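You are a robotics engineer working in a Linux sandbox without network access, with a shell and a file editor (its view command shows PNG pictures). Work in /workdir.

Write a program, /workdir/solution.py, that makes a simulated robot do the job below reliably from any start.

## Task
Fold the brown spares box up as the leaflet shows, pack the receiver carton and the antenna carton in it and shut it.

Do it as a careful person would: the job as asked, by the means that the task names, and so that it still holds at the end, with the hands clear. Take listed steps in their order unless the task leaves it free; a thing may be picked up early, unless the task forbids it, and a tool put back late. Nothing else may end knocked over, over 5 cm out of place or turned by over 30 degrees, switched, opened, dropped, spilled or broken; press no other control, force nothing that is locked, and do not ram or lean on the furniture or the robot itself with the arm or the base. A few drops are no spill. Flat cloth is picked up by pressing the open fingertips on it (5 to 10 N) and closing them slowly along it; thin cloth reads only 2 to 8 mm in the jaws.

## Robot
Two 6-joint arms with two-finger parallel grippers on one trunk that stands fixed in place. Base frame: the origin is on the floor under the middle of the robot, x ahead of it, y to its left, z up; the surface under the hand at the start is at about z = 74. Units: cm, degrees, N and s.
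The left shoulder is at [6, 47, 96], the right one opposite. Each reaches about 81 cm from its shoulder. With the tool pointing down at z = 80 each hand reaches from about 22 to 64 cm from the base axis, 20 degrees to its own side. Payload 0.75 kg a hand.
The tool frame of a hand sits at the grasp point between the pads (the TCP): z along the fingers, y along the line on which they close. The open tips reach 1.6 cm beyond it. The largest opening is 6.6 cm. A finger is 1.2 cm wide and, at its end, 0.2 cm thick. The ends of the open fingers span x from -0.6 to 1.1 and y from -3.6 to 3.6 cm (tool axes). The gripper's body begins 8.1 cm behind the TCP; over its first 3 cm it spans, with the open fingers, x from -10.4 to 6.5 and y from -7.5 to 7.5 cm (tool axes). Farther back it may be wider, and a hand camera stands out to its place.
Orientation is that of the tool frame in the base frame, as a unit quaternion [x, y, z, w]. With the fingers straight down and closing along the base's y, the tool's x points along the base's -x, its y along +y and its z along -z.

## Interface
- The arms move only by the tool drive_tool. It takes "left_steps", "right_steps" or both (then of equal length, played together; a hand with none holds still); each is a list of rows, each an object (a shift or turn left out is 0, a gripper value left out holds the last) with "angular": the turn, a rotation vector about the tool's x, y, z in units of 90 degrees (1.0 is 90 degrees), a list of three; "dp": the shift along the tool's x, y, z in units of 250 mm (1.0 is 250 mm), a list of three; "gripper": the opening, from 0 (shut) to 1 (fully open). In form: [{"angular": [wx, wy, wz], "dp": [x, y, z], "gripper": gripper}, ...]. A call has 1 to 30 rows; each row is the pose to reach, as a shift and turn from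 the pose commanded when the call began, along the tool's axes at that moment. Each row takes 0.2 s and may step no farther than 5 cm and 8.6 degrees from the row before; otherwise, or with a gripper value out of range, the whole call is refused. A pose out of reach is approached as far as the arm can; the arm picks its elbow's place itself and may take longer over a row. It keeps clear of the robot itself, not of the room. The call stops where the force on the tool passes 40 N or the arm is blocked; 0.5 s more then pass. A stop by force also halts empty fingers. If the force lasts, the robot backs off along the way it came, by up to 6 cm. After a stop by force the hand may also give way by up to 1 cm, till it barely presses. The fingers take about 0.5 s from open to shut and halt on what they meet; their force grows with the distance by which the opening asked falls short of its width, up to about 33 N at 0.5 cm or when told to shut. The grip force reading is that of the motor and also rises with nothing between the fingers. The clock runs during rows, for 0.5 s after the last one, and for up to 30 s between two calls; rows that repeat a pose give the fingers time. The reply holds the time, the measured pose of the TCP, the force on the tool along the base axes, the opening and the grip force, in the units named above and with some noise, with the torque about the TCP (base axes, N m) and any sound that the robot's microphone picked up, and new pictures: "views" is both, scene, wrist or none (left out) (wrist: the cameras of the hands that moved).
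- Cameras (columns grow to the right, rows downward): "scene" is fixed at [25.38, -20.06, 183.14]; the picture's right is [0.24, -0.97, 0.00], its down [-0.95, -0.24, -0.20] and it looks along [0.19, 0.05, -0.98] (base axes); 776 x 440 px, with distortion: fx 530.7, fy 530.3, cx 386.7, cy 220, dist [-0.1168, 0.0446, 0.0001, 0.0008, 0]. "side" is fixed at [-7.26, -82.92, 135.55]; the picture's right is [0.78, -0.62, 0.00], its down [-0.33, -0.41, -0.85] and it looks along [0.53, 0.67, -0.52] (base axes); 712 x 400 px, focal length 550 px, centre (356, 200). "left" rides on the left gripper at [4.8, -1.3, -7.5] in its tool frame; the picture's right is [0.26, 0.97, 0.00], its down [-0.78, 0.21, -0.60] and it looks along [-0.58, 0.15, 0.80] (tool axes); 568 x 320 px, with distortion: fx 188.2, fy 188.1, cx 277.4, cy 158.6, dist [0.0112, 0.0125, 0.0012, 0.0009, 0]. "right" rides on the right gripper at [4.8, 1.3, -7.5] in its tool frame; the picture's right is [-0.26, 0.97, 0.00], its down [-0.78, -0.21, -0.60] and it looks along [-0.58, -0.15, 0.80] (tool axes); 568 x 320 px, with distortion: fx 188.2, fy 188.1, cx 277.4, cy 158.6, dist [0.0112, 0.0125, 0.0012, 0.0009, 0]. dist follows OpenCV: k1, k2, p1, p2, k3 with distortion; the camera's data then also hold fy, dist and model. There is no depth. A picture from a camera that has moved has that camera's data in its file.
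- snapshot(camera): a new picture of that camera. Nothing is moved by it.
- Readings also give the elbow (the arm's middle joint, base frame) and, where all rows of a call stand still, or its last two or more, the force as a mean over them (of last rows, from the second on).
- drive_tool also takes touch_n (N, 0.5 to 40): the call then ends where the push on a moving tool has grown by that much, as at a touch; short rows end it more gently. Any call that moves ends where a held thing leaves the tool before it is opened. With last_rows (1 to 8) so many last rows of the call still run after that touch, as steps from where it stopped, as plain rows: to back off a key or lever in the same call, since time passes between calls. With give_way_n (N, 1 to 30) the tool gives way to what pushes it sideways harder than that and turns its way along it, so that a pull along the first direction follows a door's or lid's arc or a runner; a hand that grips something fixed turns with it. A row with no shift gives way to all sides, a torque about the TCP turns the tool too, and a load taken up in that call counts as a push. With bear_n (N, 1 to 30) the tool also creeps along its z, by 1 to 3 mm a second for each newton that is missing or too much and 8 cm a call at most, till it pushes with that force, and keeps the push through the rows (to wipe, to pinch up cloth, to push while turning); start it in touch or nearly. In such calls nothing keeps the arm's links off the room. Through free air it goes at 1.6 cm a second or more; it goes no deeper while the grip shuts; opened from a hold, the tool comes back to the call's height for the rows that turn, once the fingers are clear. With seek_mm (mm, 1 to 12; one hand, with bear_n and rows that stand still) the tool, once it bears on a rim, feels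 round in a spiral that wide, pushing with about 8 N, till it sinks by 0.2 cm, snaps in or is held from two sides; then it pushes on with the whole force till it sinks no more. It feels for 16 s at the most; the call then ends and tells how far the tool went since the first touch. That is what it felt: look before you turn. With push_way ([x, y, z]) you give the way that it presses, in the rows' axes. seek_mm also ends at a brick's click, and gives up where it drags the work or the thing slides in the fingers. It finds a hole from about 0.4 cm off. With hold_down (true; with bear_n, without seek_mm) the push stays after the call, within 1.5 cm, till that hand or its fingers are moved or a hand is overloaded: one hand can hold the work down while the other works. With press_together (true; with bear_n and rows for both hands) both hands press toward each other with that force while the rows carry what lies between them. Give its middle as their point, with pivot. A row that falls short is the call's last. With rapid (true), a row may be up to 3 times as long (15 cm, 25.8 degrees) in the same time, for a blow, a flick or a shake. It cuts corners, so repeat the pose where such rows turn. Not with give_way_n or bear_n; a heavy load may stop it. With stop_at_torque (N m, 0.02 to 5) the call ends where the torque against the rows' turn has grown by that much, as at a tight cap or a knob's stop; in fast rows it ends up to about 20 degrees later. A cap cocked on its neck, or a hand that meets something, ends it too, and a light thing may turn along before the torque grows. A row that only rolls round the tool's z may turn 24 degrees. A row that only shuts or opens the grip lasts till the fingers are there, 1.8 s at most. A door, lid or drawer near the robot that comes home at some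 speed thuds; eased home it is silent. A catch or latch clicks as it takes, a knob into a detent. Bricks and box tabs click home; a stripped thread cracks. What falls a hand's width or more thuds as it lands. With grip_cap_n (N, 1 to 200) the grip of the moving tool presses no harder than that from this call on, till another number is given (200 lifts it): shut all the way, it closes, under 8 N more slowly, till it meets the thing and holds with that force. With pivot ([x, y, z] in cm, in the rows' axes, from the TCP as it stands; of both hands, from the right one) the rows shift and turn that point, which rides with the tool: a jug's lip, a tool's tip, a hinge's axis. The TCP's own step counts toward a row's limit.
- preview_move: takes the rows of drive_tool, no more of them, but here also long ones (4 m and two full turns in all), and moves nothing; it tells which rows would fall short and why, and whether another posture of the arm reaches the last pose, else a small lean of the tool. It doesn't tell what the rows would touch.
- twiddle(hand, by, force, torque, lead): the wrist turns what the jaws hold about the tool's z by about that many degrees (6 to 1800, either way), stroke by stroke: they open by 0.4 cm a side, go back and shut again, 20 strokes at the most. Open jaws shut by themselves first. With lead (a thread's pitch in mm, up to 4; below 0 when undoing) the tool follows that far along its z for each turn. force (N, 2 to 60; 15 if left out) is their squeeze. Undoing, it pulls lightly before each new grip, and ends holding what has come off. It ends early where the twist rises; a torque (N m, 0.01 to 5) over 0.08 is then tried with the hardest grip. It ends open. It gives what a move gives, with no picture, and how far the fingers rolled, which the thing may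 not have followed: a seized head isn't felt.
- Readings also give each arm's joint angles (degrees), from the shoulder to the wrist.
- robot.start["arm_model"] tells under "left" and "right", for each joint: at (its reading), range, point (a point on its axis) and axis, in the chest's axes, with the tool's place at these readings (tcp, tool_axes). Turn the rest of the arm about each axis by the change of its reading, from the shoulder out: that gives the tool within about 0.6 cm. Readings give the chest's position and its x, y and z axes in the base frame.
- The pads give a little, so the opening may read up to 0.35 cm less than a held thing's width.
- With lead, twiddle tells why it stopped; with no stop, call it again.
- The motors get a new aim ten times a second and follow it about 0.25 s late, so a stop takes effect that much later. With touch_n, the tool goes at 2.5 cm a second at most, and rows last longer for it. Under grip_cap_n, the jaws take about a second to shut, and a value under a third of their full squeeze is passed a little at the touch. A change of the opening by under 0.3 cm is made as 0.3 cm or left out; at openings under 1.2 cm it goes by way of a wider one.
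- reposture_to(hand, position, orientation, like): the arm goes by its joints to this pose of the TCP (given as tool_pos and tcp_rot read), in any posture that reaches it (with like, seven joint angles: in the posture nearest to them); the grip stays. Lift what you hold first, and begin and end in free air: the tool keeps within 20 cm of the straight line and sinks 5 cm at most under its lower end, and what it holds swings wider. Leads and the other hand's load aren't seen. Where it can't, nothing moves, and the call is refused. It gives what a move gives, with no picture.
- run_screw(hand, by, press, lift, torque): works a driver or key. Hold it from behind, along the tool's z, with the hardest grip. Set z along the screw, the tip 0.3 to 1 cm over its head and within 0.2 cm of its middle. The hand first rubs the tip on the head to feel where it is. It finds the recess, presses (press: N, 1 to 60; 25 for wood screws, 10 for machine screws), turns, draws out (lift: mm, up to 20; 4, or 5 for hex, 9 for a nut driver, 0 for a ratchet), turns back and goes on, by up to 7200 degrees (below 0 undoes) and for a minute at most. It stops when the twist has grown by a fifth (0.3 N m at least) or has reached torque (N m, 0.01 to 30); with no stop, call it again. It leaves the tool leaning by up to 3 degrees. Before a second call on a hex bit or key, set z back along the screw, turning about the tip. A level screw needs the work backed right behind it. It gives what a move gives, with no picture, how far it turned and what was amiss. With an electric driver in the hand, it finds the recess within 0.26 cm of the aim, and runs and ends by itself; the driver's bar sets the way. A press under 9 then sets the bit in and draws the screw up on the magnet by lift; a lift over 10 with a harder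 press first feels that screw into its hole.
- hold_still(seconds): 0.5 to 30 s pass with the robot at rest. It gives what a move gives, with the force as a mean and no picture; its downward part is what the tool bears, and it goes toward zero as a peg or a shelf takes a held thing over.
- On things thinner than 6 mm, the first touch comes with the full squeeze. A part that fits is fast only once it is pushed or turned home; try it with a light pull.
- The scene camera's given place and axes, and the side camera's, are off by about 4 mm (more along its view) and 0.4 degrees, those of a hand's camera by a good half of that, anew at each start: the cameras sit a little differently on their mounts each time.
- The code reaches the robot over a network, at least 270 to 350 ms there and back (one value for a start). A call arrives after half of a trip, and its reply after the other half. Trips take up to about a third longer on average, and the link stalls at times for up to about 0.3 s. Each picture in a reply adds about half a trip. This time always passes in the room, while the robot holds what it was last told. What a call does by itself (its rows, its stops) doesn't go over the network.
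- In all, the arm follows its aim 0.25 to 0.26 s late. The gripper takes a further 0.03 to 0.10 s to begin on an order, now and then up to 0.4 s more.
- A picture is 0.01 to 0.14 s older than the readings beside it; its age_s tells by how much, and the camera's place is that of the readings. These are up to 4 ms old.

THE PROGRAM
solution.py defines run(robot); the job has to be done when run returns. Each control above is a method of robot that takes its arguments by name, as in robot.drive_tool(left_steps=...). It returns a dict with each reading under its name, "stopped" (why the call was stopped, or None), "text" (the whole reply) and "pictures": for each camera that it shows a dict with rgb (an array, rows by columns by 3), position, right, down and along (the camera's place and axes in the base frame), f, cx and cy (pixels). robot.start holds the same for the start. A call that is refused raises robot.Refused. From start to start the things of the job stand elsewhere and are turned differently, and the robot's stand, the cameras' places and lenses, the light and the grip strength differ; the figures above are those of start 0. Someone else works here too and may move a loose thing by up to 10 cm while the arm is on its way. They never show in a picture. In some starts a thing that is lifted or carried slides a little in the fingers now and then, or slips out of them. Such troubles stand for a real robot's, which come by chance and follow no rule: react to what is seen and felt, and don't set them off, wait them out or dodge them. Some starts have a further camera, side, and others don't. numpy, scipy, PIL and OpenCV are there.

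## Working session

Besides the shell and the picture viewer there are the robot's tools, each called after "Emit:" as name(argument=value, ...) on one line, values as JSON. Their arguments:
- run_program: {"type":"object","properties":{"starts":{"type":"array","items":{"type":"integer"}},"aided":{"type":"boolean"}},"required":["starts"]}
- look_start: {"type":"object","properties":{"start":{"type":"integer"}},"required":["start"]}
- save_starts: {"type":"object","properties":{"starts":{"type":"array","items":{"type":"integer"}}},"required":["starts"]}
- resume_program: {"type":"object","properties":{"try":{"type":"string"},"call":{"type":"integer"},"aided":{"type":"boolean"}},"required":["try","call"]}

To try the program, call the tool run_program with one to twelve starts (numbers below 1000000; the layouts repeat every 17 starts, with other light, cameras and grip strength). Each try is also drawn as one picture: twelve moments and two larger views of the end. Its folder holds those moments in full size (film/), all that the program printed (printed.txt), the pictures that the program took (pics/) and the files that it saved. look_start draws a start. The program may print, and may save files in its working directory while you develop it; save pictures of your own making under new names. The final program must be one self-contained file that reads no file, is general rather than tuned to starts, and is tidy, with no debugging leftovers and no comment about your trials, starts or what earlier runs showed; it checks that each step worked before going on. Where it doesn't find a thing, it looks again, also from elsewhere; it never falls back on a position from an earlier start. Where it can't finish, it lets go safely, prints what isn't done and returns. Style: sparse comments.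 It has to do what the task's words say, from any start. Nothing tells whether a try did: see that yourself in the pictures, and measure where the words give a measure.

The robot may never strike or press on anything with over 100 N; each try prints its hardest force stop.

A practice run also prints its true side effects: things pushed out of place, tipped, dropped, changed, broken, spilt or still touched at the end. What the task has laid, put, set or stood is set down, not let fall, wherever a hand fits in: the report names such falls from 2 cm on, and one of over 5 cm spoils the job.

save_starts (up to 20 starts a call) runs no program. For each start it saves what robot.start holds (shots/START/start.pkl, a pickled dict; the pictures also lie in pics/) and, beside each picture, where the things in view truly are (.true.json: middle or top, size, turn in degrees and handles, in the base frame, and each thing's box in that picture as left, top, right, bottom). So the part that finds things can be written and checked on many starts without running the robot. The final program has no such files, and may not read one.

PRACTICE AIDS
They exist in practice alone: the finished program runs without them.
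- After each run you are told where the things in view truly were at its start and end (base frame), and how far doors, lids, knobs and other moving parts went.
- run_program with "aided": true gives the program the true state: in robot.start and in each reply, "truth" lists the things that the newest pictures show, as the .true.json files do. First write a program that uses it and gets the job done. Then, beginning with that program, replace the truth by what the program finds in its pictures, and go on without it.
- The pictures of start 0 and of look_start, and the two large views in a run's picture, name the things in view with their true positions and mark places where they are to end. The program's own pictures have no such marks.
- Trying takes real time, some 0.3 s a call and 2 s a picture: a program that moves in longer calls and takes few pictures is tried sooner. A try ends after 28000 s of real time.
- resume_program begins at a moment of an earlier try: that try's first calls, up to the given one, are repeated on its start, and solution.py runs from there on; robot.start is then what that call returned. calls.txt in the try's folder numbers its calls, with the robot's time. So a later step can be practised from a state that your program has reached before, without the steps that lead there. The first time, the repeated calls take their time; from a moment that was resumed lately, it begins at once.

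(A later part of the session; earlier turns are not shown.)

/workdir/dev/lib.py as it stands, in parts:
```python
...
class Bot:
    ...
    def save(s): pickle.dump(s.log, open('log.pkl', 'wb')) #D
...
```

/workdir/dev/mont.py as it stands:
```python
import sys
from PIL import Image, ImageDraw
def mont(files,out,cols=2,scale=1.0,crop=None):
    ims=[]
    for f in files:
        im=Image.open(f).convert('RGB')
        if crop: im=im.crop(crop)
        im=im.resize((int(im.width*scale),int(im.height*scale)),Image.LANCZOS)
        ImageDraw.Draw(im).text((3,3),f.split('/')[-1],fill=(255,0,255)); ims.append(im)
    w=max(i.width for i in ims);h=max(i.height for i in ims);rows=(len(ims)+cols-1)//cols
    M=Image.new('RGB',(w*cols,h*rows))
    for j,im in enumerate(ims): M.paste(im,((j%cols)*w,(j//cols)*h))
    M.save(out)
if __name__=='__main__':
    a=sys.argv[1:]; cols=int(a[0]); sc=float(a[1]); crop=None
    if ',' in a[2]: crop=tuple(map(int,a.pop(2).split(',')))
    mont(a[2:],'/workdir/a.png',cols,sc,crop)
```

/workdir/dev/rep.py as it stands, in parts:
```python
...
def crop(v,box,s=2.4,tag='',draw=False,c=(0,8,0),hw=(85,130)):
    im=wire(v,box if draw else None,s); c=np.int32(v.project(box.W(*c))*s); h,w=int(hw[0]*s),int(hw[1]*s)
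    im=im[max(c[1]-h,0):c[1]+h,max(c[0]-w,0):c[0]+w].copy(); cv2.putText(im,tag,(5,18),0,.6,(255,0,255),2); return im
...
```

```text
truly, at the end (base frame, cm): brown spares box middle [38.7, 8.6, 74.1], turned 178.0 degrees; receiver carton middle [37.7, 5.5, 75.1], turned 178.0 degrees; brown spares box inside top [38.7, 8.5, 74.3], turned 178.0 degrees; brown spares box wall top middle [39.0, 17.0, 79.9], turned to 88.4 degrees (shut 90.0, open 0.0); grey cell spacer middle [49.0, 48.5, 75.0], turned -90.0 degrees; orange t-shirt middle [43.3, -67.2, 78.0], its own corners (two of the hem, then the upper outer ends) [[44.3, -55.5, 74.2], [45.2, -68.3, 74.2], [32.9, -57.1, 74.2], [50.4, -59.9, 74.1]], the middle of its top edge [40.9, -80.6, 74.5], 13% lying open; brown spares box right front ear middle [33.8, 17.2, 77.0], turned to 89.6 degrees (shut 90.0, open 0.0); brown spares box front wall middle [39.0, 17.3, 77.0], turned to 89.5 degrees (shut 90.0, open 0.0); brown spares box inner wall middle [39.0, 16.6, 77.1], turned to 90.9 degrees (shut 90.0, open 0.0); brown spares box lid flap middle [39.0, 16.1, 77.0], turned to 86.3 degrees (shut 90.0, open 0.0); brown spares box left front ear middle [44.2, 16.8, 77.0], turned to 89.6 degrees (shut 90.0, open 0.0); blue pack lid middle [57.7, 48.5, 75.7], turned -90.0 degrees; brown spares box right side middle [30.5, 9.0, 77.0], turned to 89.5 degrees (shut 90.0, open 0.0); brown spares box right lid wing middle [30.9, 8.5, 77.4], turned to 88.5 degrees (shut 90.0, open 0.0); brown spares box lid middle [38.6, 7.9, 79.6], turned to 93.6 degrees (shut 90.0, open 0.0); cell holder middle [51.0, 67.0, 79.4], turned -90.0 degrees
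truly, parts that move: brown spares box right front ear turns from 90 (shut) to 0 (open) degrees: -0 at the start, -2.8 to 147.4 on the way, 89.6 at the end; brown spares box back wall turns from 90 (shut) to 0 (open) degrees: -0 at the start, -0.5 to 90.4 on the way, 87.9 at the end; brown spares box right back ear turns from 90 (shut) to 0 (open) degrees: 0 at the start, -2.8 to 161.3 on the way, 90 at the end; brown spares box right side turns from 90 (shut) to 0 (open) degrees: -0 at the start, -0 to 135.9 on the way, 89.5 at the end; brown spares box left back ear turns from 90 (shut) to 0 (open) degrees: 0 at the start, -1.4 to 162 on the way, 89.5 at the end; brown spares box inner wall turns from 90 (shut) to 0 (open) degrees: -0 at the start, -0 to 110.8 on the way, 90.9 at the end; brown spares box wall top turns from 90 (shut) to 0 (open) degrees: -0 at the start, -0.1 to 98 on the way, 88.4 at the end; brown spares box lid turns from 90 (shut) to 0 (open) degrees: 0 at the start, -2.4 to 93.6 on the way, 93.6 at the end
The box is folded, packed and shut.

start 51007: the program ran to its end; ended at 1762 s after 714 calls; force stops 0; side effects: none; picture: runs/083_start51007/film.png
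truly, at the start (base frame, cm): brown spares box middle [46.0, -11.4, 74.1], turned -175.0 degrees; receiver carton middle [38.5, 20.7, 74.8], turned -95.0 degrees; brown spares box inside top [46.1, -11.5, 74.3], turned -175.0 degrees; antenna carton middle [50.5, 18.5, 74.8], turned 127.0 degrees; brown spares box inner wall middle [44.5, 6.4, 74.1], turned to -0.0 degrees (shut 90.0, open 0.0); brown spares box wall top middle [44.8, 3.3, 74.1], turned to -0.0 degrees (shut 90.0, open 0.0); brown spares box front wall middle [45.1, 0.1, 74.1], turned to -0.0 degrees (shut 90.0, open 0.0); brown spares box right front ear middle [34.1, -1.1, 74.1], turned to -0.0 degrees (shut 90.0, open 0.0); brown spares box right side middle [35.1, -12.3, 74.1], turned to -0.0 degrees (shut 90.0, open 0.0); brown spares box left front ear middle [56.0, 0.8, 74.1], turned to -0.0 degrees (shut 90.0, open 0.0); brown spares box right back ear middle [36.1, -23.5, 74.1], turned to 0.0 degrees (shut 90.0, open 0.0); grey cell spacer middle [54.0, 38.5, 75.0], turned -90.0 degrees; brown spares box back wall middle [47.0, -22.9, 74.1], turned to -0.0 degrees (shut 90.0, open 0.0); blue pack lid middle [62.7, 38.5, 75.7], turned -90.0 degrees; brown spares box left side middle [57.0, -10.4, 74.1], turned to -0.0 degrees (shut 90.0, open 0.0); brown spares box right lid wing middle [38.1, -35.0, 74.1], turned to 0.0 degrees (shut 90.0, open 0.0)
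truly, at the end (base frame, cm): brown spares box middle [38.7, 8.0, 74.1], turned 178.0 degrees; receiver carton middle [38.0, 4.8, 75.1], turned -2.0 degrees; brown spares box inside top [38.7, 7.9, 74.3], turned 178.0 degrees; antenna carton middle [38.5, 10.6, 75.1], turned 178.0 degrees; brown spares box wall top middle [39.1, 16.4, 79.8], turned to 92.3 degrees (shut 90.0, open 0.0); brown spares box right front ear middle [33.8, 16.6, 77.0], turned to 89.6 degrees (shut 90.0, open 0.0); brown spares box front wall middle [39.1, 16.7, 77.0], turned to 89.5 degrees (shut 90.0, open 0.0); grey cell spacer middle [54.0, 38.5, 75.0], turned -90.0 degrees; brown spares box inner wall middle [39.1, 16.0, 77.0], turned to 87.0 degrees (shut 90.0, open 0.0); brown spares box lid flap middle [39.0, 15.5, 76.9], turned to 85.7 degrees (shut 90.0, open 0.0); brown spares box left front ear middle [44.3, 16.1, 77.0], turned to 89.6 degrees (shut 90.0, open 0.0); cell holder middle [56.0, 57.0, 79.4], turned -90.0 degrees; brown spares box right side middle [30.6, 8.4, 77.0], turned to 89.6 degrees (shut 90.0, open 0.0); brown spares box right lid wing middle [31.0, 7.9, 77.3], turned to 88.7 degrees (shut 90.0, open 0.0); brown spares box lid middle [38.7, 7.3, 79.6], turned to 94.1 degrees (shut 90.0, open 0.0); blue pack lid middle [62.7, 38.5, 75.7], turned -90.0 degrees
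truly, parts that move: brown spares box inner wall turns from 90 (shut) to 0 (open) degrees: -0 at the start, -0 to 109.6 on the way, 87 at the end; brown spares box wall top turns from 90 (shut) to 0 (open) degrees: -0 at the start, -0.2 to 96.8 on the way, 92.3 at the end; brown spares box front wall turns from 90 (shut) to 0 (open) degrees: -0 at the start, -0.2 to 90.5 on the way, 89.5 at the end; brown spares box right front ear turns from 90 (shut) to 0 (open) degrees: -0 at the start, -5.2 to 149.5 on the way, 89.6 at the end; brown spares box right side turns from 90 (shut) to 0 (open) degrees: -0 at the start, -0 to 137.3 on the way, 89.6 at the end; brown spares box left front ear turns from 90 (shut) to 0 (open) degrees: -0 at the start, -0 to 146.4 on the way, 89.6 at the end; brown spares box right back ear turns from 90 (shut) to 0 (open) degrees: 0 at the start, -5.1 to 156 on the way, 89.5 at the end; brown spares box back wall turns from 90 (shut) to 0 (open) degrees: -0 at the start, -0 to 90.4 on the way, 87.9 at the end
Trouble (fold the near wing in): the card slipped out of the pinch
The box is folded, packed and shut.

start 51008: the program ran to its end; ended at 1646 s after 653 calls; force stops 0; side effects: none; picture: runs/083_start51008/film.png
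truly, at the start (base frame, cm): brown spares box middle [35.1, -14.1, 74.1], turned -164.0 degrees; receiver carton middle [30.6, 17.0, 74.8], turned -62.0 degrees; brown spares box inside top [35.1, -14.3, 74.3], turned -164.0 degrees; antenna carton middle [41.8, 20.4, 74.8], turned -101.0 degrees; brown spares box inner wall middle [30.1, 3.0, 74.1], turned to -0.0 degrees (shut 90.0, open 0.0); brown spares box right front ear middle [21.4, -6.4, 74.1], turned to -0.0 degrees (shut 90.0, open 0.0); brown spares box right side middle [24.5, -17.2, 74.1], turned to -0.0 degrees (shut 90.0, open 0.0); brown spares box wall top middle [30.9, 0.0, 74.1], turned to -0.0 degrees (shut 90.0, open 0.0); brown spares box front wall middle [31.8, -3.1, 74.1], turned to -0.0 degrees (shut 90.0, open 0.0); brown spares box left front ear middle [42.5, -0.2, 74.1], turned to -0.0 degrees (shut 90.0, open 0.0); brown spares box right back ear middle [27.7, -28.0, 74.1], turned to 0.0 degrees (shut 90.0, open 0.0); brown spares box back wall middle [38.3, -25.2, 74.1], turned to -0.0 degrees (shut 90.0, open 0.0); brown spares box left side middle [45.6, -11.0, 74.1], turned to -0.0 degrees (shut 90.0, open 0.0); brown spares box left back ear middle [48.8, -21.9, 74.1], turned to 0.0 degrees (shut 90.0, open 0.0); brown spares box right lid wing middle [31.9, -38.9, 74.1], turned to 0.0 degrees (shut 90.0, open 0.0); brown spares box lid middle [41.4, -35.8, 74.1], turned to 0.0 degrees (shut 90.0, open 0.0)
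truly, at the end (base frame, cm): brown spares box middle [39.2, 8.1, 74.1], turned -178.0 degrees; receiver carton middle [38.9, 4.9, 75.1], turned 1.0 degrees; brown spares box inside top [39.2, 7.9, 74.3], turned -178.0 degrees; antenna carton middle [38.5, 10.8, 75.1], turned 3.0 degrees; grey cell spacer middle [49.0, 38.5, 75.0], turned -90.0 degrees; brown spares box wall top middle [38.9, 16.4, 79.8], turned to 92.4 degrees (shut 90.0, open 0.0); brown spares box right front ear middle [33.7, 16.2, 77.0], turned to 89.6 degrees (shut 90.0, open 0.0); brown spares box front wall middle [38.9, 16.8, 77.0], turned to 89.5 degrees (shut 90.0, open 0.0); brown spares box inner wall middle [38.9, 16.1, 77.0], turned to 86.9 degrees (shut 90.0, open 0.0); cell holder middle [51.0, 57.0, 79.4], turned -90.0 degrees; brown spares box lid flap middle [39.0, 15.6, 77.2], turned to 86.8 degrees (shut 90.0, open 0.0); brown spares box left front ear middle [44.2, 16.6, 77.0], turned to 89.6 degrees (shut 90.0, open 0.0); blue pack lid middle [57.7, 38.5, 75.7], turned -90.0 degrees; orange t-shirt middle [43.3, -77.2, 78.0], its own corners (two of the hem, then the upper outer ends) [[44.3, -65.5, 74.2], [45.2, -78.3, 74.2], [32.9, -67.1, 74.2], [50.4, -69.9, 74.1]], the middle of its top edge [40.9, -90.6, 74.5], 13% lying open; brown spares box right side middle [31.1, 7.8, 77.0], turned to 89.5 degrees (shut 90.0, open 0.0); gold thumb nut middle [59.2, 50.8, 74.6], turned -90.0 degrees
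truly, parts that move: brown spares box inner wall turns from 90 (shut) to 0 (open) degrees: -0 at the start, -0 to 110.2 on the way, 86.9 at the end; brown spares box right front ear turns from 90 (shut) to 0 (open) degrees: -0 at the start, -3.7 to 146.5 on the way, 89.6 at the end; brown spares box right side turns from 90 (shut) to 0 (open) degrees: -0 at the start, -0 to 136.5 on the way, 89.5 at the end; brown spares box wall top turns from 90 (shut) to 0 (open) degrees: -0 at the start, -0.1 to 96.8 on the way, 92.4 at the end; brown spares box front wall turns from 90 (shut) to 0 (open) degrees: -0 at the start, -0.2 to 90.5 on the way, 89.5 at the end; brown spares box left front ear turns from 90 (shut) to 0 (open) degrees: -0 at the start, -0.1 to 161.4 on the way, 89.6 at the end; brown spares box right back ear turns from 90 (shut) to 0 (open) degrees: 0 at the start, -3.7 to 164.9 on the way, 89.5 at the end; brown spares box back wall turns from 90 (shut) to 0 (open) degrees: -0 at the start, -0.3 to 90.4 on the way, 87.8 at the end
The box is folded, packed and shut.

start 51010: the program ran to its end; ended at 1797 s after 713 calls; force stops 0; side effects: none; picture: runs/083_start51010/film.png
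truly, at the start (base frame, cm): brown spares box middle [40.5, 1.7, 74.1], turned 164.0 degrees; receiver carton middle [33.3, 29.1, 74.8], turned -5.0 degrees; brown spares box inside top [40.5, 1.6, 74.3], turned 164.0 degrees; antenna carton middle [49.5, 29.9, 74.8], turned -103.0 degrees; brown spares box inner wall middle [45.5, 18.9, 74.1], turned to 0.0 degrees (shut 90.0, open 0.0); brown spares box right front ear middle [33.1, 15.6, 74.1], turned to -0.0 degrees (shut 90.0, open 0.0); brown spares box wall top middle [44.6, 15.9, 74.1], turned to -0.0 degrees (shut 90.0, open 0.0); brown spares box front wall middle [43.7, 12.8, 74.1], turned to -0.0 degrees (shut 90.0, open 0.0); brown spares box right back ear middle [26.9, -6.0, 74.1], turned to 0.0 degrees (shut 90.0, open 0.0); brown spares box right side middle [29.9, 4.8, 74.1], turned to -0.0 degrees (shut 90.0, open 0.0); brown spares box back wall middle [37.4, -9.3, 74.1], turned to -0.0 degrees (shut 90.0, open 0.0); grey cell spacer middle [54.0, 48.5, 75.0], turned -90.0 degrees; brown spares box right lid wing middle [24.7, -17.5, 74.1], turned to 0.0 degrees (shut 90.0, open 0.0); brown spares box left front ear middle [54.2, 9.5, 74.1], turned to -0.0 degrees (shut 90.0, open 0.0); brown spares box lid middle [34.3, -19.9, 74.1], turned to 0.0 degrees (shut 90.0, open 0.0); brown spares box left back ear middle [48.0, -12.1, 74.1], turned to 0.0 degrees (shut 90.0, open 0.0)
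truly, at the end (base frame, cm): brown spares box middle [38.7, 7.4, 74.1], turned 179.0 degrees; receiver carton middle [38.4, 4.2, 75.1], turned -2.0 degrees; brown spares box inside top [38.7, 7.2, 74.3], turned 179.0 degrees; antenna carton middle [38.0, 10.1, 75.1], turned -1.0 degrees; brown spares box wall top middle [38.9, 15.8, 79.8], turned to 93.3 degrees (shut 90.0, open 0.0); brown spares box right front ear middle [33.7, 15.9, 77.0], turned to 89.6 degrees (shut 90.0, open 0.0); brown spares box front wall middle [38.9, 16.1, 77.0], turned to 89.5 degrees (shut 90.0, open 0.0); brown spares box inner wall middle [38.9, 15.4, 77.0], turned to 86.0 degrees (shut 90.0, open 0.0); orange t-shirt middle [48.3, -67.2, 78.0], its own corners (two of the hem, then the upper outer ends) [[49.3, -55.5, 74.2], [50.2, -68.3, 74.2], [37.9, -57.1, 74.2], [55.4, -59.9, 74.1]], the middle of its top edge [45.9, -80.6, 74.5], 13% lying open; brown spares box lid flap middle [38.9, 14.9, 77.0], turned to 86.0 degrees (shut 90.0, open 0.0); grey cell spacer middle [54.0, 48.5, 75.0], turned -90.0 degrees; brown spares box left front ear middle [44.1, 15.6, 77.0], turned to 89.6 degrees (shut 90.0, open 0.0); brown spares box right side middle [30.5, 7.6, 77.0], turned to 89.6 degrees (shut 90.0, open 0.0); brown spares box right lid wing middle [30.9, 7.1, 77.4], turned to 88.2 degrees (shut 90.0, open 0.0); brown spares box lid middle [38.7, 6.7, 79.6], turned to 93.8 degrees (shut 90.0, open 0.0); blue pack lid middle [62.7, 48.5, 75.7], turned -90.0 degrees
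truly, parts that move: brown spares box inner wall turns from 90 (shut) to 0 (open) degrees: 0 at the start, 0 to 108.6 on the way, 86 at the end; brown spares box right front ear turns from 90 (shut) to 0 (open) degrees: -0 at the start, -1.3 to 144.4 on the way, 89.6 at the end; brown spares box wall top turns from 90 (shut) to 0 (open) degrees: -0 at the start, -0.1 to 97.7 on the way, 93.3 at the end; brown spares box front wall turns from 90 (shut) to 0 (open) degrees: -0 at the start, -0.2 to 90.5 on the way, 89.5 at the end; brown spares box right back ear turns from 90 (shut) to 0 (open) degrees: 0 at the start, -1.3 to 165 on the way, 89.5 at the end; brown spares box right side turns from 90 (shut) to 0 (open) degrees: -0 at the start, -0 to 135 on the way, 89.6 at the end; brown spares box back wall turns from 90 (shut) to 0 (open) degrees: -0 at the start, -0.3 to 90.4 on the way, 87.9 at the end; brown spares box right lid wing turns from 90 (shut) to 0 (open) degrees: 0 at the start, 0 to 160.3 on the way, 88.2 at the end
The box is folded, packed and shut.

start 51012: the program ran to its end; ended at 1901 s after 736 calls; force stops 0; side effects: none; picture: runs/083_start51012/film.png
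truly, at the start (base frame, cm): brown spares box middle [33.3, -8.1, 74.1], turned 145.0 degrees; receiver carton middle [25.2, 24.2, 74.8], turned -62.0 degrees; brown spares box inside top [33.2, -8.2, 74.3], turned 145.0 degrees; antenna carton middle [36.9, 29.8, 74.8], turned 119.0 degrees; brown spares box right side middle [24.2, -1.8, 74.1], turned to -0.0 degrees (shut 90.0, open 0.0); grey cell spacer middle [44.0, 48.5, 75.0], turned -90.0 degrees; brown spares box right front ear middle [30.6, 7.4, 74.1], turned to -0.0 degrees (shut 90.0, open 0.0); brown spares box front wall middle [39.8, 1.4, 74.1], turned to -0.0 degrees (shut 90.0, open 0.0); blue pack lid middle [52.7, 48.5, 75.7], turned -90.0 degrees; brown spares box right back ear middle [17.8, -11.1, 74.1], turned to 0.0 degrees (shut 90.0, open 0.0); brown spares box wall top middle [41.7, 4.0, 74.1], turned to -0.0 degrees (shut 90.0, open 0.0); brown spares box back wall middle [26.7, -17.6, 74.1], turned to -0.0 degrees (shut 90.0, open 0.0); brown spares box inner wall middle [43.4, 6.6, 74.1], turned to -0.0 degrees (shut 90.0, open 0.0); brown spares box left side middle [42.3, -14.4, 74.1], turned to -0.0 degrees (shut 90.0, open 0.0); orange fuse middle [59.7, 49.5, 75.9], turned -90.0 degrees; brown spares box left front ear middle [48.7, -5.1, 74.1], turned to -0.0 degrees (shut 90.0, open 0.0)
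truly, at the end (base frame, cm): brown spares box middle [39.3, 8.3, 74.1], turned 178.0 degrees; receiver carton middle [38.6, 5.1, 75.1], turned -3.0 degrees; brown spares box inside top [39.3, 8.1, 74.3], turned 178.0 degrees; antenna carton middle [38.8, 11.1, 75.1], turned 177.0 degrees; grey cell spacer middle [44.0, 48.5, 75.0], turned -90.0 degrees; orange t-shirt middle [38.4, -67.2, 78.0], its own corners (two of the hem, then the upper outer ends) [[39.3, -55.4, 74.2], [40.2, -68.3, 74.2], [28.0, -57.1, 74.2], [45.4, -59.9, 74.1]], the middle of its top edge [36.0, -80.6, 74.5], 13% lying open; brown spares box wall top middle [39.6, 16.6, 79.8], turned to 94.4 degrees (shut 90.0, open 0.0); brown spares box right front ear middle [34.4, 16.8, 77.0], turned to 89.6 degrees (shut 90.0, open 0.0); blue pack lid middle [52.7, 48.5, 75.7], turned -90.0 degrees; brown spares box front wall middle [39.7, 16.9, 77.0], turned to 89.5 degrees (shut 90.0, open 0.0); brown spares box inner wall middle [39.6, 16.2, 77.0], turned to 84.9 degrees (shut 90.0, open 0.0); brown spares box lid flap middle [39.6, 15.8, 76.8], turned to 85.4 degrees (shut 90.0, open 0.0); brown spares box left front ear middle [44.9, 16.4, 77.0], turned to 89.6 degrees (shut 90.0, open 0.0); cell holder middle [46.0, 67.0, 79.4], turned -90.0 degrees; orange fuse middle [59.7, 49.5, 75.9], turned -90.0 degrees; brown spares box right side middle [31.1, 8.6, 77.0], turned to 89.7 degrees (shut 90.0, open 0.0)
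truly, parts that move: brown spares box right side turns from 90 (shut) to 0 (open) degrees: -0 at the start, -0 to 134.6 on the way, 89.7 at the end; brown spares box right front ear turns from 90 (shut) to 0 (open) degrees: -0 at the start, -0.9 to 149.2 on the way, 89.6 at the end; brown spares box front wall turns from 90 (shut) to 0 (open) degrees: -0 at the start, -0.2 to 90.5 on the way, 89.5 at the end; brown spares box right back ear turns from 90 (shut) to 0 (open) degrees: 0 at the start, -0.8 to 165.1 on the way, 89.5 at the end; brown spares box wall top turns from 90 (shut) to 0 (open) degrees: -0 at the start, -0.2 to 97.4 on the way, 94.4 at the end; brown spares box back wall turns from 90 (shut) to 0 (open) degrees: -0 at the start, -0.2 to 90.4 on the way, 87.9 at the end; brown spares box inner wall turns from 90 (shut) to 0 (open) degrees: -0 at the start, -0 to 99.7 on the way, 84.9 at the end; brown spares box left side turns from 90 (shut) to 0 (open) degrees: -0 at the start, -0 to 132.4 on the way, 89.7 at the end
The box is folded, packed and shut.

start 51013: the program ran to its end; ended at 1751 s after 689 calls; force stops 0; side effects: none; picture: runs/083_start51013/film.png
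truly, at the start (base frame, cm): brown spares box middle [42.0, -10.6, 74.1], turned 151.0 degrees; receiver carton middle [38.2, 15.1, 74.8], turned 54.0 degrees; brown spares box inside top [41.9, -10.8, 74.3], turned 151.0 degrees; antenna carton middle [61.6, 17.6, 74.8], turned -127.0 degrees; brown spares box right side middle [32.3, -5.3, 74.1], turned to -0.0 degrees (shut 90.0, open 0.0); brown spares box right back ear middle [26.9, -15.2, 74.1], turned to 0.0 degrees (shut 90.0, open 0.0); brown spares box back wall middle [36.5, -20.7, 74.1], turned to -0.0 degrees (shut 90.0, open 0.0); brown spares box right front ear middle [37.7, 4.5, 74.1], turned to -0.0 degrees (shut 90.0, open 0.0); brown spares box right lid wing middle [22.3, -25.9, 74.1], turned to -0.0 degrees (shut 90.0, open 0.0); brown spares box front wall middle [47.5, -0.5, 74.1], turned to -0.0 degrees (shut 90.0, open 0.0); brown spares box lid middle [31.2, -30.4, 74.1], turned to 0.0 degrees (shut 90.0, open 0.0); brown spares box left side middle [51.7, -15.9, 74.1], turned to -0.0 degrees (shut 90.0, open 0.0); brown spares box left back ear middle [46.3, -25.8, 74.1], turned to 0.0 degrees (shut 90.0, open 0.0); brown spares box inner wall middle [50.6, 5.1, 74.1], turned to -0.0 degrees (shut 90.0, open 0.0); brown spares box wall top middle [49.0, 2.3, 74.1], turned to -0.0 degrees (shut 90.0, open 0.0); brown spares box left front ear middle [57.0, -6.0, 74.1], turned to -0.0 degrees (shut 90.0, open 0.0)
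truly, at the end (base frame, cm): brown spares box middle [38.8, 6.6, 74.1], turned 178.0 degrees; receiver carton middle [38.3, 3.3, 75.1], turned 178.0 degrees; brown spares box inside top [38.7, 6.5, 74.3], turned 178.0 degrees; antenna carton middle [38.5, 9.2, 75.1], turned 178.0 degrees; brown spares box wall top middle [39.1, 15.0, 79.8], turned to 93.1 degrees (shut 90.0, open 0.0); brown spares box right front ear middle [33.8, 15.2, 77.0], turned to 89.6 degrees (shut 90.0, open 0.0); brown spares box front wall middle [39.1, 15.3, 77.0], turned to 89.5 degrees (shut 90.0, open 0.0); brown spares box inner wall middle [39.0, 14.6, 77.0], turned to 86.2 degrees (shut 90.0, open 0.0); brown spares box lid flap middle [39.0, 14.2, 76.9], turned to 85.8 degrees (shut 90.0, open 0.0); brown spares box left front ear middle [44.3, 14.8, 77.0], turned to 89.6 degrees (shut 90.0, open 0.0); grey cell spacer middle [59.0, 33.5, 75.0], turned -90.0 degrees; brown spares box right side middle [30.6, 6.9, 77.0], turned to 89.6 degrees (shut 90.0, open 0.0); brown spares box right lid wing middle [31.0, 6.5, 77.3], turned to 88.2 degrees (shut 90.0, open 0.0); brown spares box lid middle [38.7, 5.9, 79.6], turned to 94.0 degrees (shut 90.0, open 0.0); cell holder middle [61.0, 52.0, 79.4], turned -90.0 degrees
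truly, parts that move: brown spares box right side turns from 90 (shut) to 0 (open) degrees: -0 at the start, -0 to 132.4 on the way, 89.6 at the end; brown spares box right back ear turns from 90 (shut) to 0 (open) degrees: 0 at the start, 0 to 167.1 on the way, 89.5 at the end; brown spares box back wall turns from 90 (shut) to 0 (open) degrees: -0 at the start, -0 to 90.4 on the way, 87.9 at the end; brown spares box right front ear turns from 90 (shut) to 0 (open) degrees: -0 at the start, -0.1 to 146.6 on the way, 89.6 at the end; brown spares box right lid wing turns from 90 (shut) to 0 (open) degrees: -0 at the start, -0 to 161.8 on the way, 88.2 at the end; brown spares box front wall turns from 90 (shut) to 0 (open) degrees: -0 at the start, -0.2 to 90.5 on the way, 89.5 at the end; brown spares box lid turns from 90 (shut) to 0 (open) degrees: 0 at the start, -2.4 to 94 on the way, 94 at the end; brown spares box left side turns from 90 (shut) to 0 (open) degrees: -0 at the start, -0 to 134.9 on the way, 89.6 at the end
The box is folded, packed and shut.

start 51015: the program ran to its end; ended at 1738 s after 676 calls; force stops 0; side effects: none; picture: runs/083_start51015/film.png
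truly, at the start (base frame, cm): brown spares box middle [38.7, -27.5, 74.1], turned 165.0 degrees; receiver carton middle [31.3, 11.1, 74.8], turned 61.0 degrees; brown spares box inside top [38.7, -27.6, 74.3], turned 165.0 degrees; antenna carton middle [44.9, 13.2, 74.8], turned 51.0 degrees; brown spares box right front ear middle [30.9, -13.8, 74.1], turned to -0.0 degrees (shut 90.0, open 0.0); brown spares box inner wall middle [43.3, -10.2, 74.1], turned to -0.0 degrees (shut 90.0, open 0.0); brown spares box right side middle [28.1, -24.7, 74.1], turned to -0.0 degrees (shut 90.0, open 0.0); brown spares box front wall middle [41.7, -16.3, 74.1], turned to -0.0 degrees (shut 90.0, open 0.0); brown spares box wall top middle [42.5, -13.2, 74.1], turned to -0.0 degrees (shut 90.0, open 0.0); grey cell spacer middle [49.0, 33.5, 75.0], turned -90.0 degrees; brown spares box right back ear middle [25.3, -35.6, 74.1], turned to 0.0 degrees (shut 90.0, open 0.0); brown spares box back wall middle [35.8, -38.6, 74.1], turned to -0.0 degrees (shut 90.0, open 0.0); brown spares box left front ear middle [52.2, -19.3, 74.1], turned to -0.0 degrees (shut 90.0, open 0.0); brown spares box left side middle [49.4, -30.2, 74.1], turned to -0.0 degrees (shut 90.0, open 0.0); blue pack lid middle [57.7, 33.5, 75.7], turned -90.0 degrees; brown spares box left back ear middle [46.5, -41.1, 74.1], turned to 0.0 degrees (shut 90.0, open 0.0)
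truly, at the end (base frame, cm): brown spares box middle [38.9, 9.1, 74.1], turned 177.0 degrees; receiver carton middle [38.4, 5.9, 75.1], turned 177.0 degrees; brown spares box inside top [38.9, 8.9, 74.3], turned 177.0 degrees; antenna carton middle [38.4, 11.9, 75.1], turned 178.0 degrees; brown spares box wall top middle [39.4, 17.4, 79.8], turned to 92.6 degrees (shut 90.0, open 0.0); brown spares box right front ear middle [34.2, 17.7, 77.0], turned to 89.6 degrees (shut 90.0, open 0.0); grey cell spacer middle [49.0, 33.5, 75.0], turned -90.0 degrees; cell holder middle [51.0, 52.0, 79.4], turned -90.0 degrees; brown spares box front wall middle [39.4, 17.7, 77.0], turned to 89.5 degrees (shut 90.0, open 0.0); brown spares box inner wall middle [39.4, 17.0, 77.0], turned to 86.7 degrees (shut 90.0, open 0.0); brown spares box lid flap middle [39.3, 16.6, 76.8], turned to 85.5 degrees (shut 90.0, open 0.0); brown spares box left front ear middle [44.6, 17.1, 77.0], turned to 89.6 degrees (shut 90.0, open 0.0); brown spares box right side middle [30.8, 9.5, 77.0], turned to 89.7 degrees (shut 90.0, open 0.0); blue pack lid middle [57.7, 33.5, 75.7], turned -90.0 degrees; brown spares box right lid wing middle [31.2, 9.0, 77.3], turned to 88.8 degrees (shut 90.0, open 0.0); lithium cell middle [48.5, 68.7, 77.9], turned 90.0 degrees
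truly, parts that move: brown spares box right front ear turns from 90 (shut) to 0 (open) degrees: -0 at the start, -0.8 to 149 on the way, 89.6 at the end; brown spares box inner wall turns from 90 (shut) to 0 (open) degrees: -0 at the start, -0 to 110.3 on the way, 86.7 at the end; brown spares box right side turns from 90 (shut) to 0 (open) degrees: -0 at the start, -0 to 134.6 on the way, 89.7 at the end; brown spares box front wall turns from 90 (shut) to 0 (open) degrees: -0 at the start, -0.2 to 90.5 on the way, 89.5 at the end; brown spares box wall top turns from 90 (shut) to 0 (open) degrees: -0 at the start, -0.1 to 97.7 on the way, 92.6 at the end; brown spares box right back ear turns from 90 (shut) to 0 (open) degrees: 0 at the start, -0.7 to 162.1 on the way, 90 at the end; brown spares box back wall turns from 90 (shut) to 0 (open) degrees: -0 at the start, -0.1 to 90.4 on the way, 87.9 at the end; brown spares box left front ear turns from 90 (shut) to 0 (open) degrees: -0 at the start, -0 to 146.8 on the way, 89.6 at the end
Trouble (put the antenna carton aside): the antenna carton is not in the jaws
The box is folded, packed and shut.
```

```bash
cd /workdir; cp solution.py dev/final_083.py; ls runs/083_start51006/film; for d in runs/083_*; do ls $d/pics | grep png | tail -9 | tr '\n' ' '; echo; done
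```

```text
00_0s.png
01_236s.png
02_550s.png
03_849s.png
04_1084s.png
05_1251s.png
06_1395s.png
07_1493s.png
08_1576s.png
09_1675s.png
10_1724s.png
11_1850s.png
644_scene.png 646_left.png 653_scene.png 662_scene.png 663_scene.png 665_scene.png 683_scene.png 690_scene.png 700_left.png 
648_scene.png 650_left.png 657_scene.png 666_scene.png 667_scene.png 669_scene.png 687_scene.png 695_scene.png 705_left.png 
652_scene.png 654_left.png 661_scene.png 670_scene.png 671_scene.png 673_scene.png 691_scene.png 699_scene.png 709_left.png 
654_scene.png 656_left.png 663_scene.png 672_scene.png 673_scene.png 675_scene.png 693_scene.png 700_scene.png 710_left.png 
645_scene.png 647_left.png 654_scene.png 663_scene.png 664_scene.png 666_scene.png 684_scene.png 691_scene.png 701_left.png 
707_scene.png 709_left.png 716_scene.png 725_scene.png 726_scene.png 728_scene.png 746_scene.png 753_scene.png 763_left.png 
696_scene.png 698_left.png 705_scene.png 714_scene.png 715_scene.png 717_scene.png 735_scene.png 742_scene.png 752_left.png 
639_scene.png 641_left.png 648_scene.png 657_scene.png 658_scene.png 660_scene.png 678_scene.png 684_scene.png 694_left.png 
695_left.png 702_scene.png 711_scene.png 712_scene.png 714_scene.png 732_scene.png 739_scene.png 741_scene.png 751_left.png 
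719_scene.png 721_left.png 728_scene.png 737_scene.png 738_scene.png 740_scene.png 758_scene.png 766_scene.png 776_left.png 
672_scene.png 674_left.png 681_scene.png 690_scene.png 691_scene.png 693_scene.png 711_scene.png 718_scene.png 728_left.png 
657_scene.png 659_left.png 666_scene.png 675_scene.png 676_scene.png 678_scene.png 696_scene.png 704_scene.png 714_left.png 
```

View /workdir/runs/083_start51006/film.png

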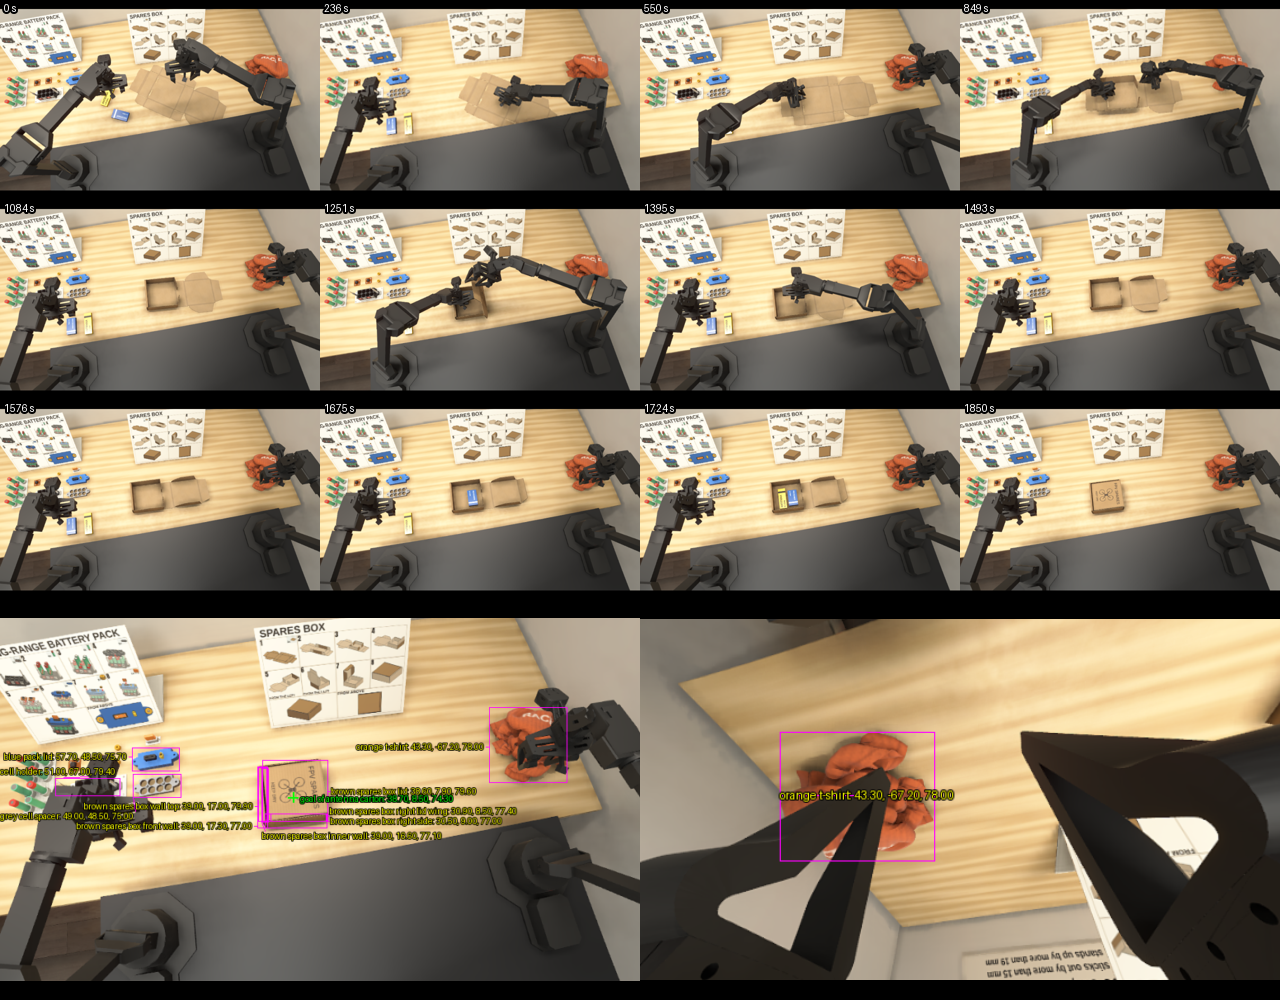

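```bash
cd /workdir; python3 - <<'E'
import glob
from PIL import Image, ImageDraw
ds=sorted(glob.glob('runs/083_*')); M=Image.new('RGB',(4*400,3*300))
for j,d in enumerate(ds):
    f=sorted(glob.glob(d+'/film/*.png'))[-1]; im=Image.open(f).convert('RGB'); 
    if j==0: print(im.size)
    l=Image.open(sorted(glob.glob(d+'/pics/*_left.png'))[-1]).convert('RGB').crop((70,0,497,320)).resize((400,300),Image.LANCZOS)
    ImageDraw.Draw(l).text((3,3),d[-5:],fill=(255,0,255)); M.paste(l,((j%4)*400,(j//4)*300))
M.save('a.png')
E
```

```text
(640, 400)
```

View /workdir/a.png

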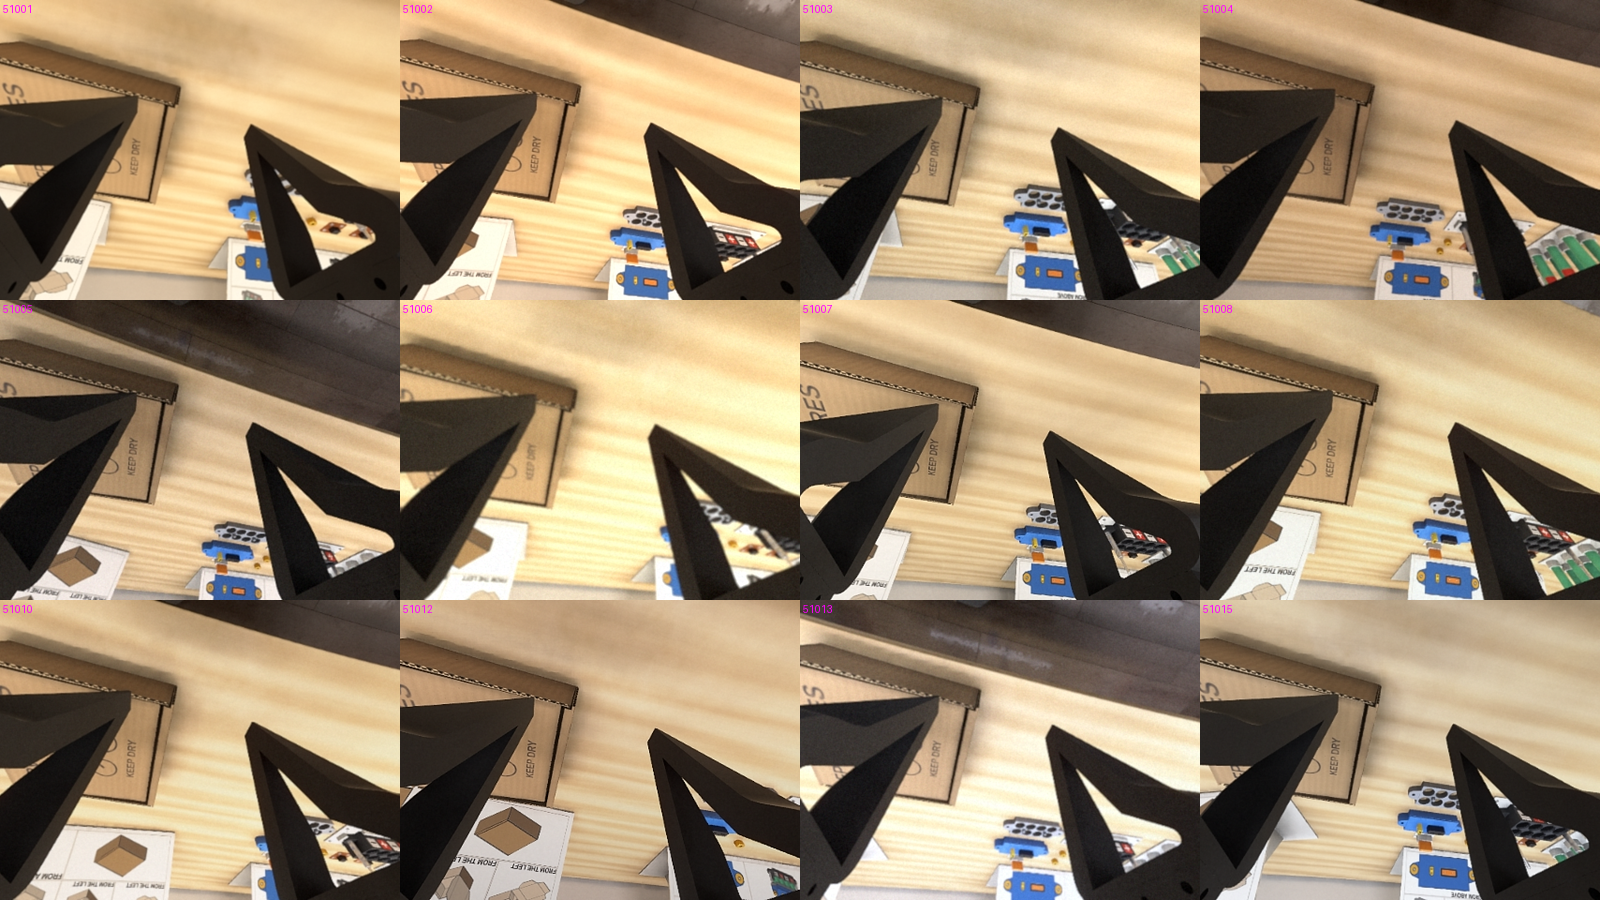

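```bash
cd /workdir; for n in 51003 51015; do ls runs/083_start$n/pics | grep png | sed -n 15,28p | tr '\n' ' '; echo; done
```

```text
033_left.png 037_scene.png 038_scene.png 039_scene.png 042_left.png 062_scene.png 065_left.png 076_scene.png 077_scene.png 080_left.png 098_scene.png 100_scene.png 110_scene.png 112_scene.png 
034_left.png 038_scene.png 039_scene.png 040_scene.png 044_left.png 064_scene.png 068_left.png 082_scene.png 083_scene.png 087_left.png 105_scene.png 107_scene.png 117_scene.png 119_scene.png 
```

```bash
cd /workdir; P=runs/083_start51003/pics; Q=runs/083_start51015/pics; python3 dev/mont.py 4 0.52 $P/062_scene.png $P/065_left.png $P/076_scene.png $P/080_left.png $Q/064_scene.png $Q/068_left.png $Q/082_scene.png $Q/087_left.png
```

```text
(no output)
```

View /workdir/a.png

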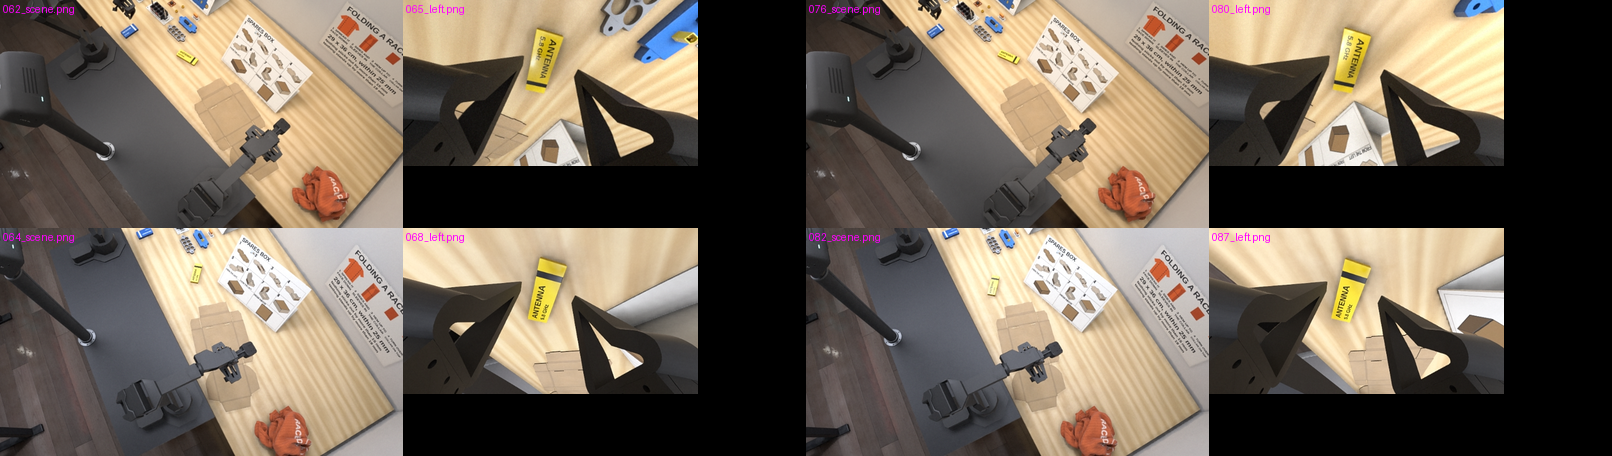

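```bash
cd /workdir; cmp solution.py runs/083_start51001/solution.py && echo "same as tested"; grep -n "open(\|pickle\|truth\|dbg\|peek\|#D\|imread\|imwrite\|np.load\|np.save" solution.py; grep -n "^import\|^from\|print(" solution.py; grep -n "#" solution.py | cut -c1-150
```

```text
same as tested
7:import re
8:from contextlib import suppress
10:import cv2
11:import numpy as np
12:from scipy.ndimage import map_coordinates
13:from scipy.spatial.transform import Rotation
1739:                print(f'Trouble ({what}): {why}')
1748:            print('Not done:', ', '.join(what for what, *_ in steps[i:]))
1752:                print('The hands could not be parked:', why)
1754:    print('The box is folded, packed and shut.')
16:# --- Geometry -----------------------------------------------------------------
67:# --- The arms -----------------------------------------------------------------
75:# Per joint: the lag by friction in degrees, and the stiffness in N m per radian.
79:# The robot's own deck, and the corners of the gripper's body (tool axes) that have to clear it.
284:# --- The box ------------------------------------------------------------------
297:# Flat blank: name -> (parent, outline); an outline's last and first corner span its crease.
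416:# --- Cameras ------------------------------------------------------------------
506:# The table's plane as a grid, and the card's brightness (log) against the table.
531:# Expected errors: a camera's shift and turn, then the arm's joint offsets and the shift of its foot.
611:# --- Matching the box with pictures -------------------------------------------
719:# --- Finding the cartons ------------------------------------------------------
777:# --- Hands --------------------------------------------------------------------
782:# Lines on which the jaws may close, in the box's frame.
885:# --- The job ------------------------------------------------------------------
887:# Where the box is laid for its sides, its front and its lid, so that both arms reach it.
890:# The y at which the cartons wait, and their y in the box.
894:# Heights for carrying a carton over the table and over a wall.
897:# Where along the front wall the left hand grips it.
900:# How the lid may stand: open, nearly shut with its flap outside, or with its flap inside.
```

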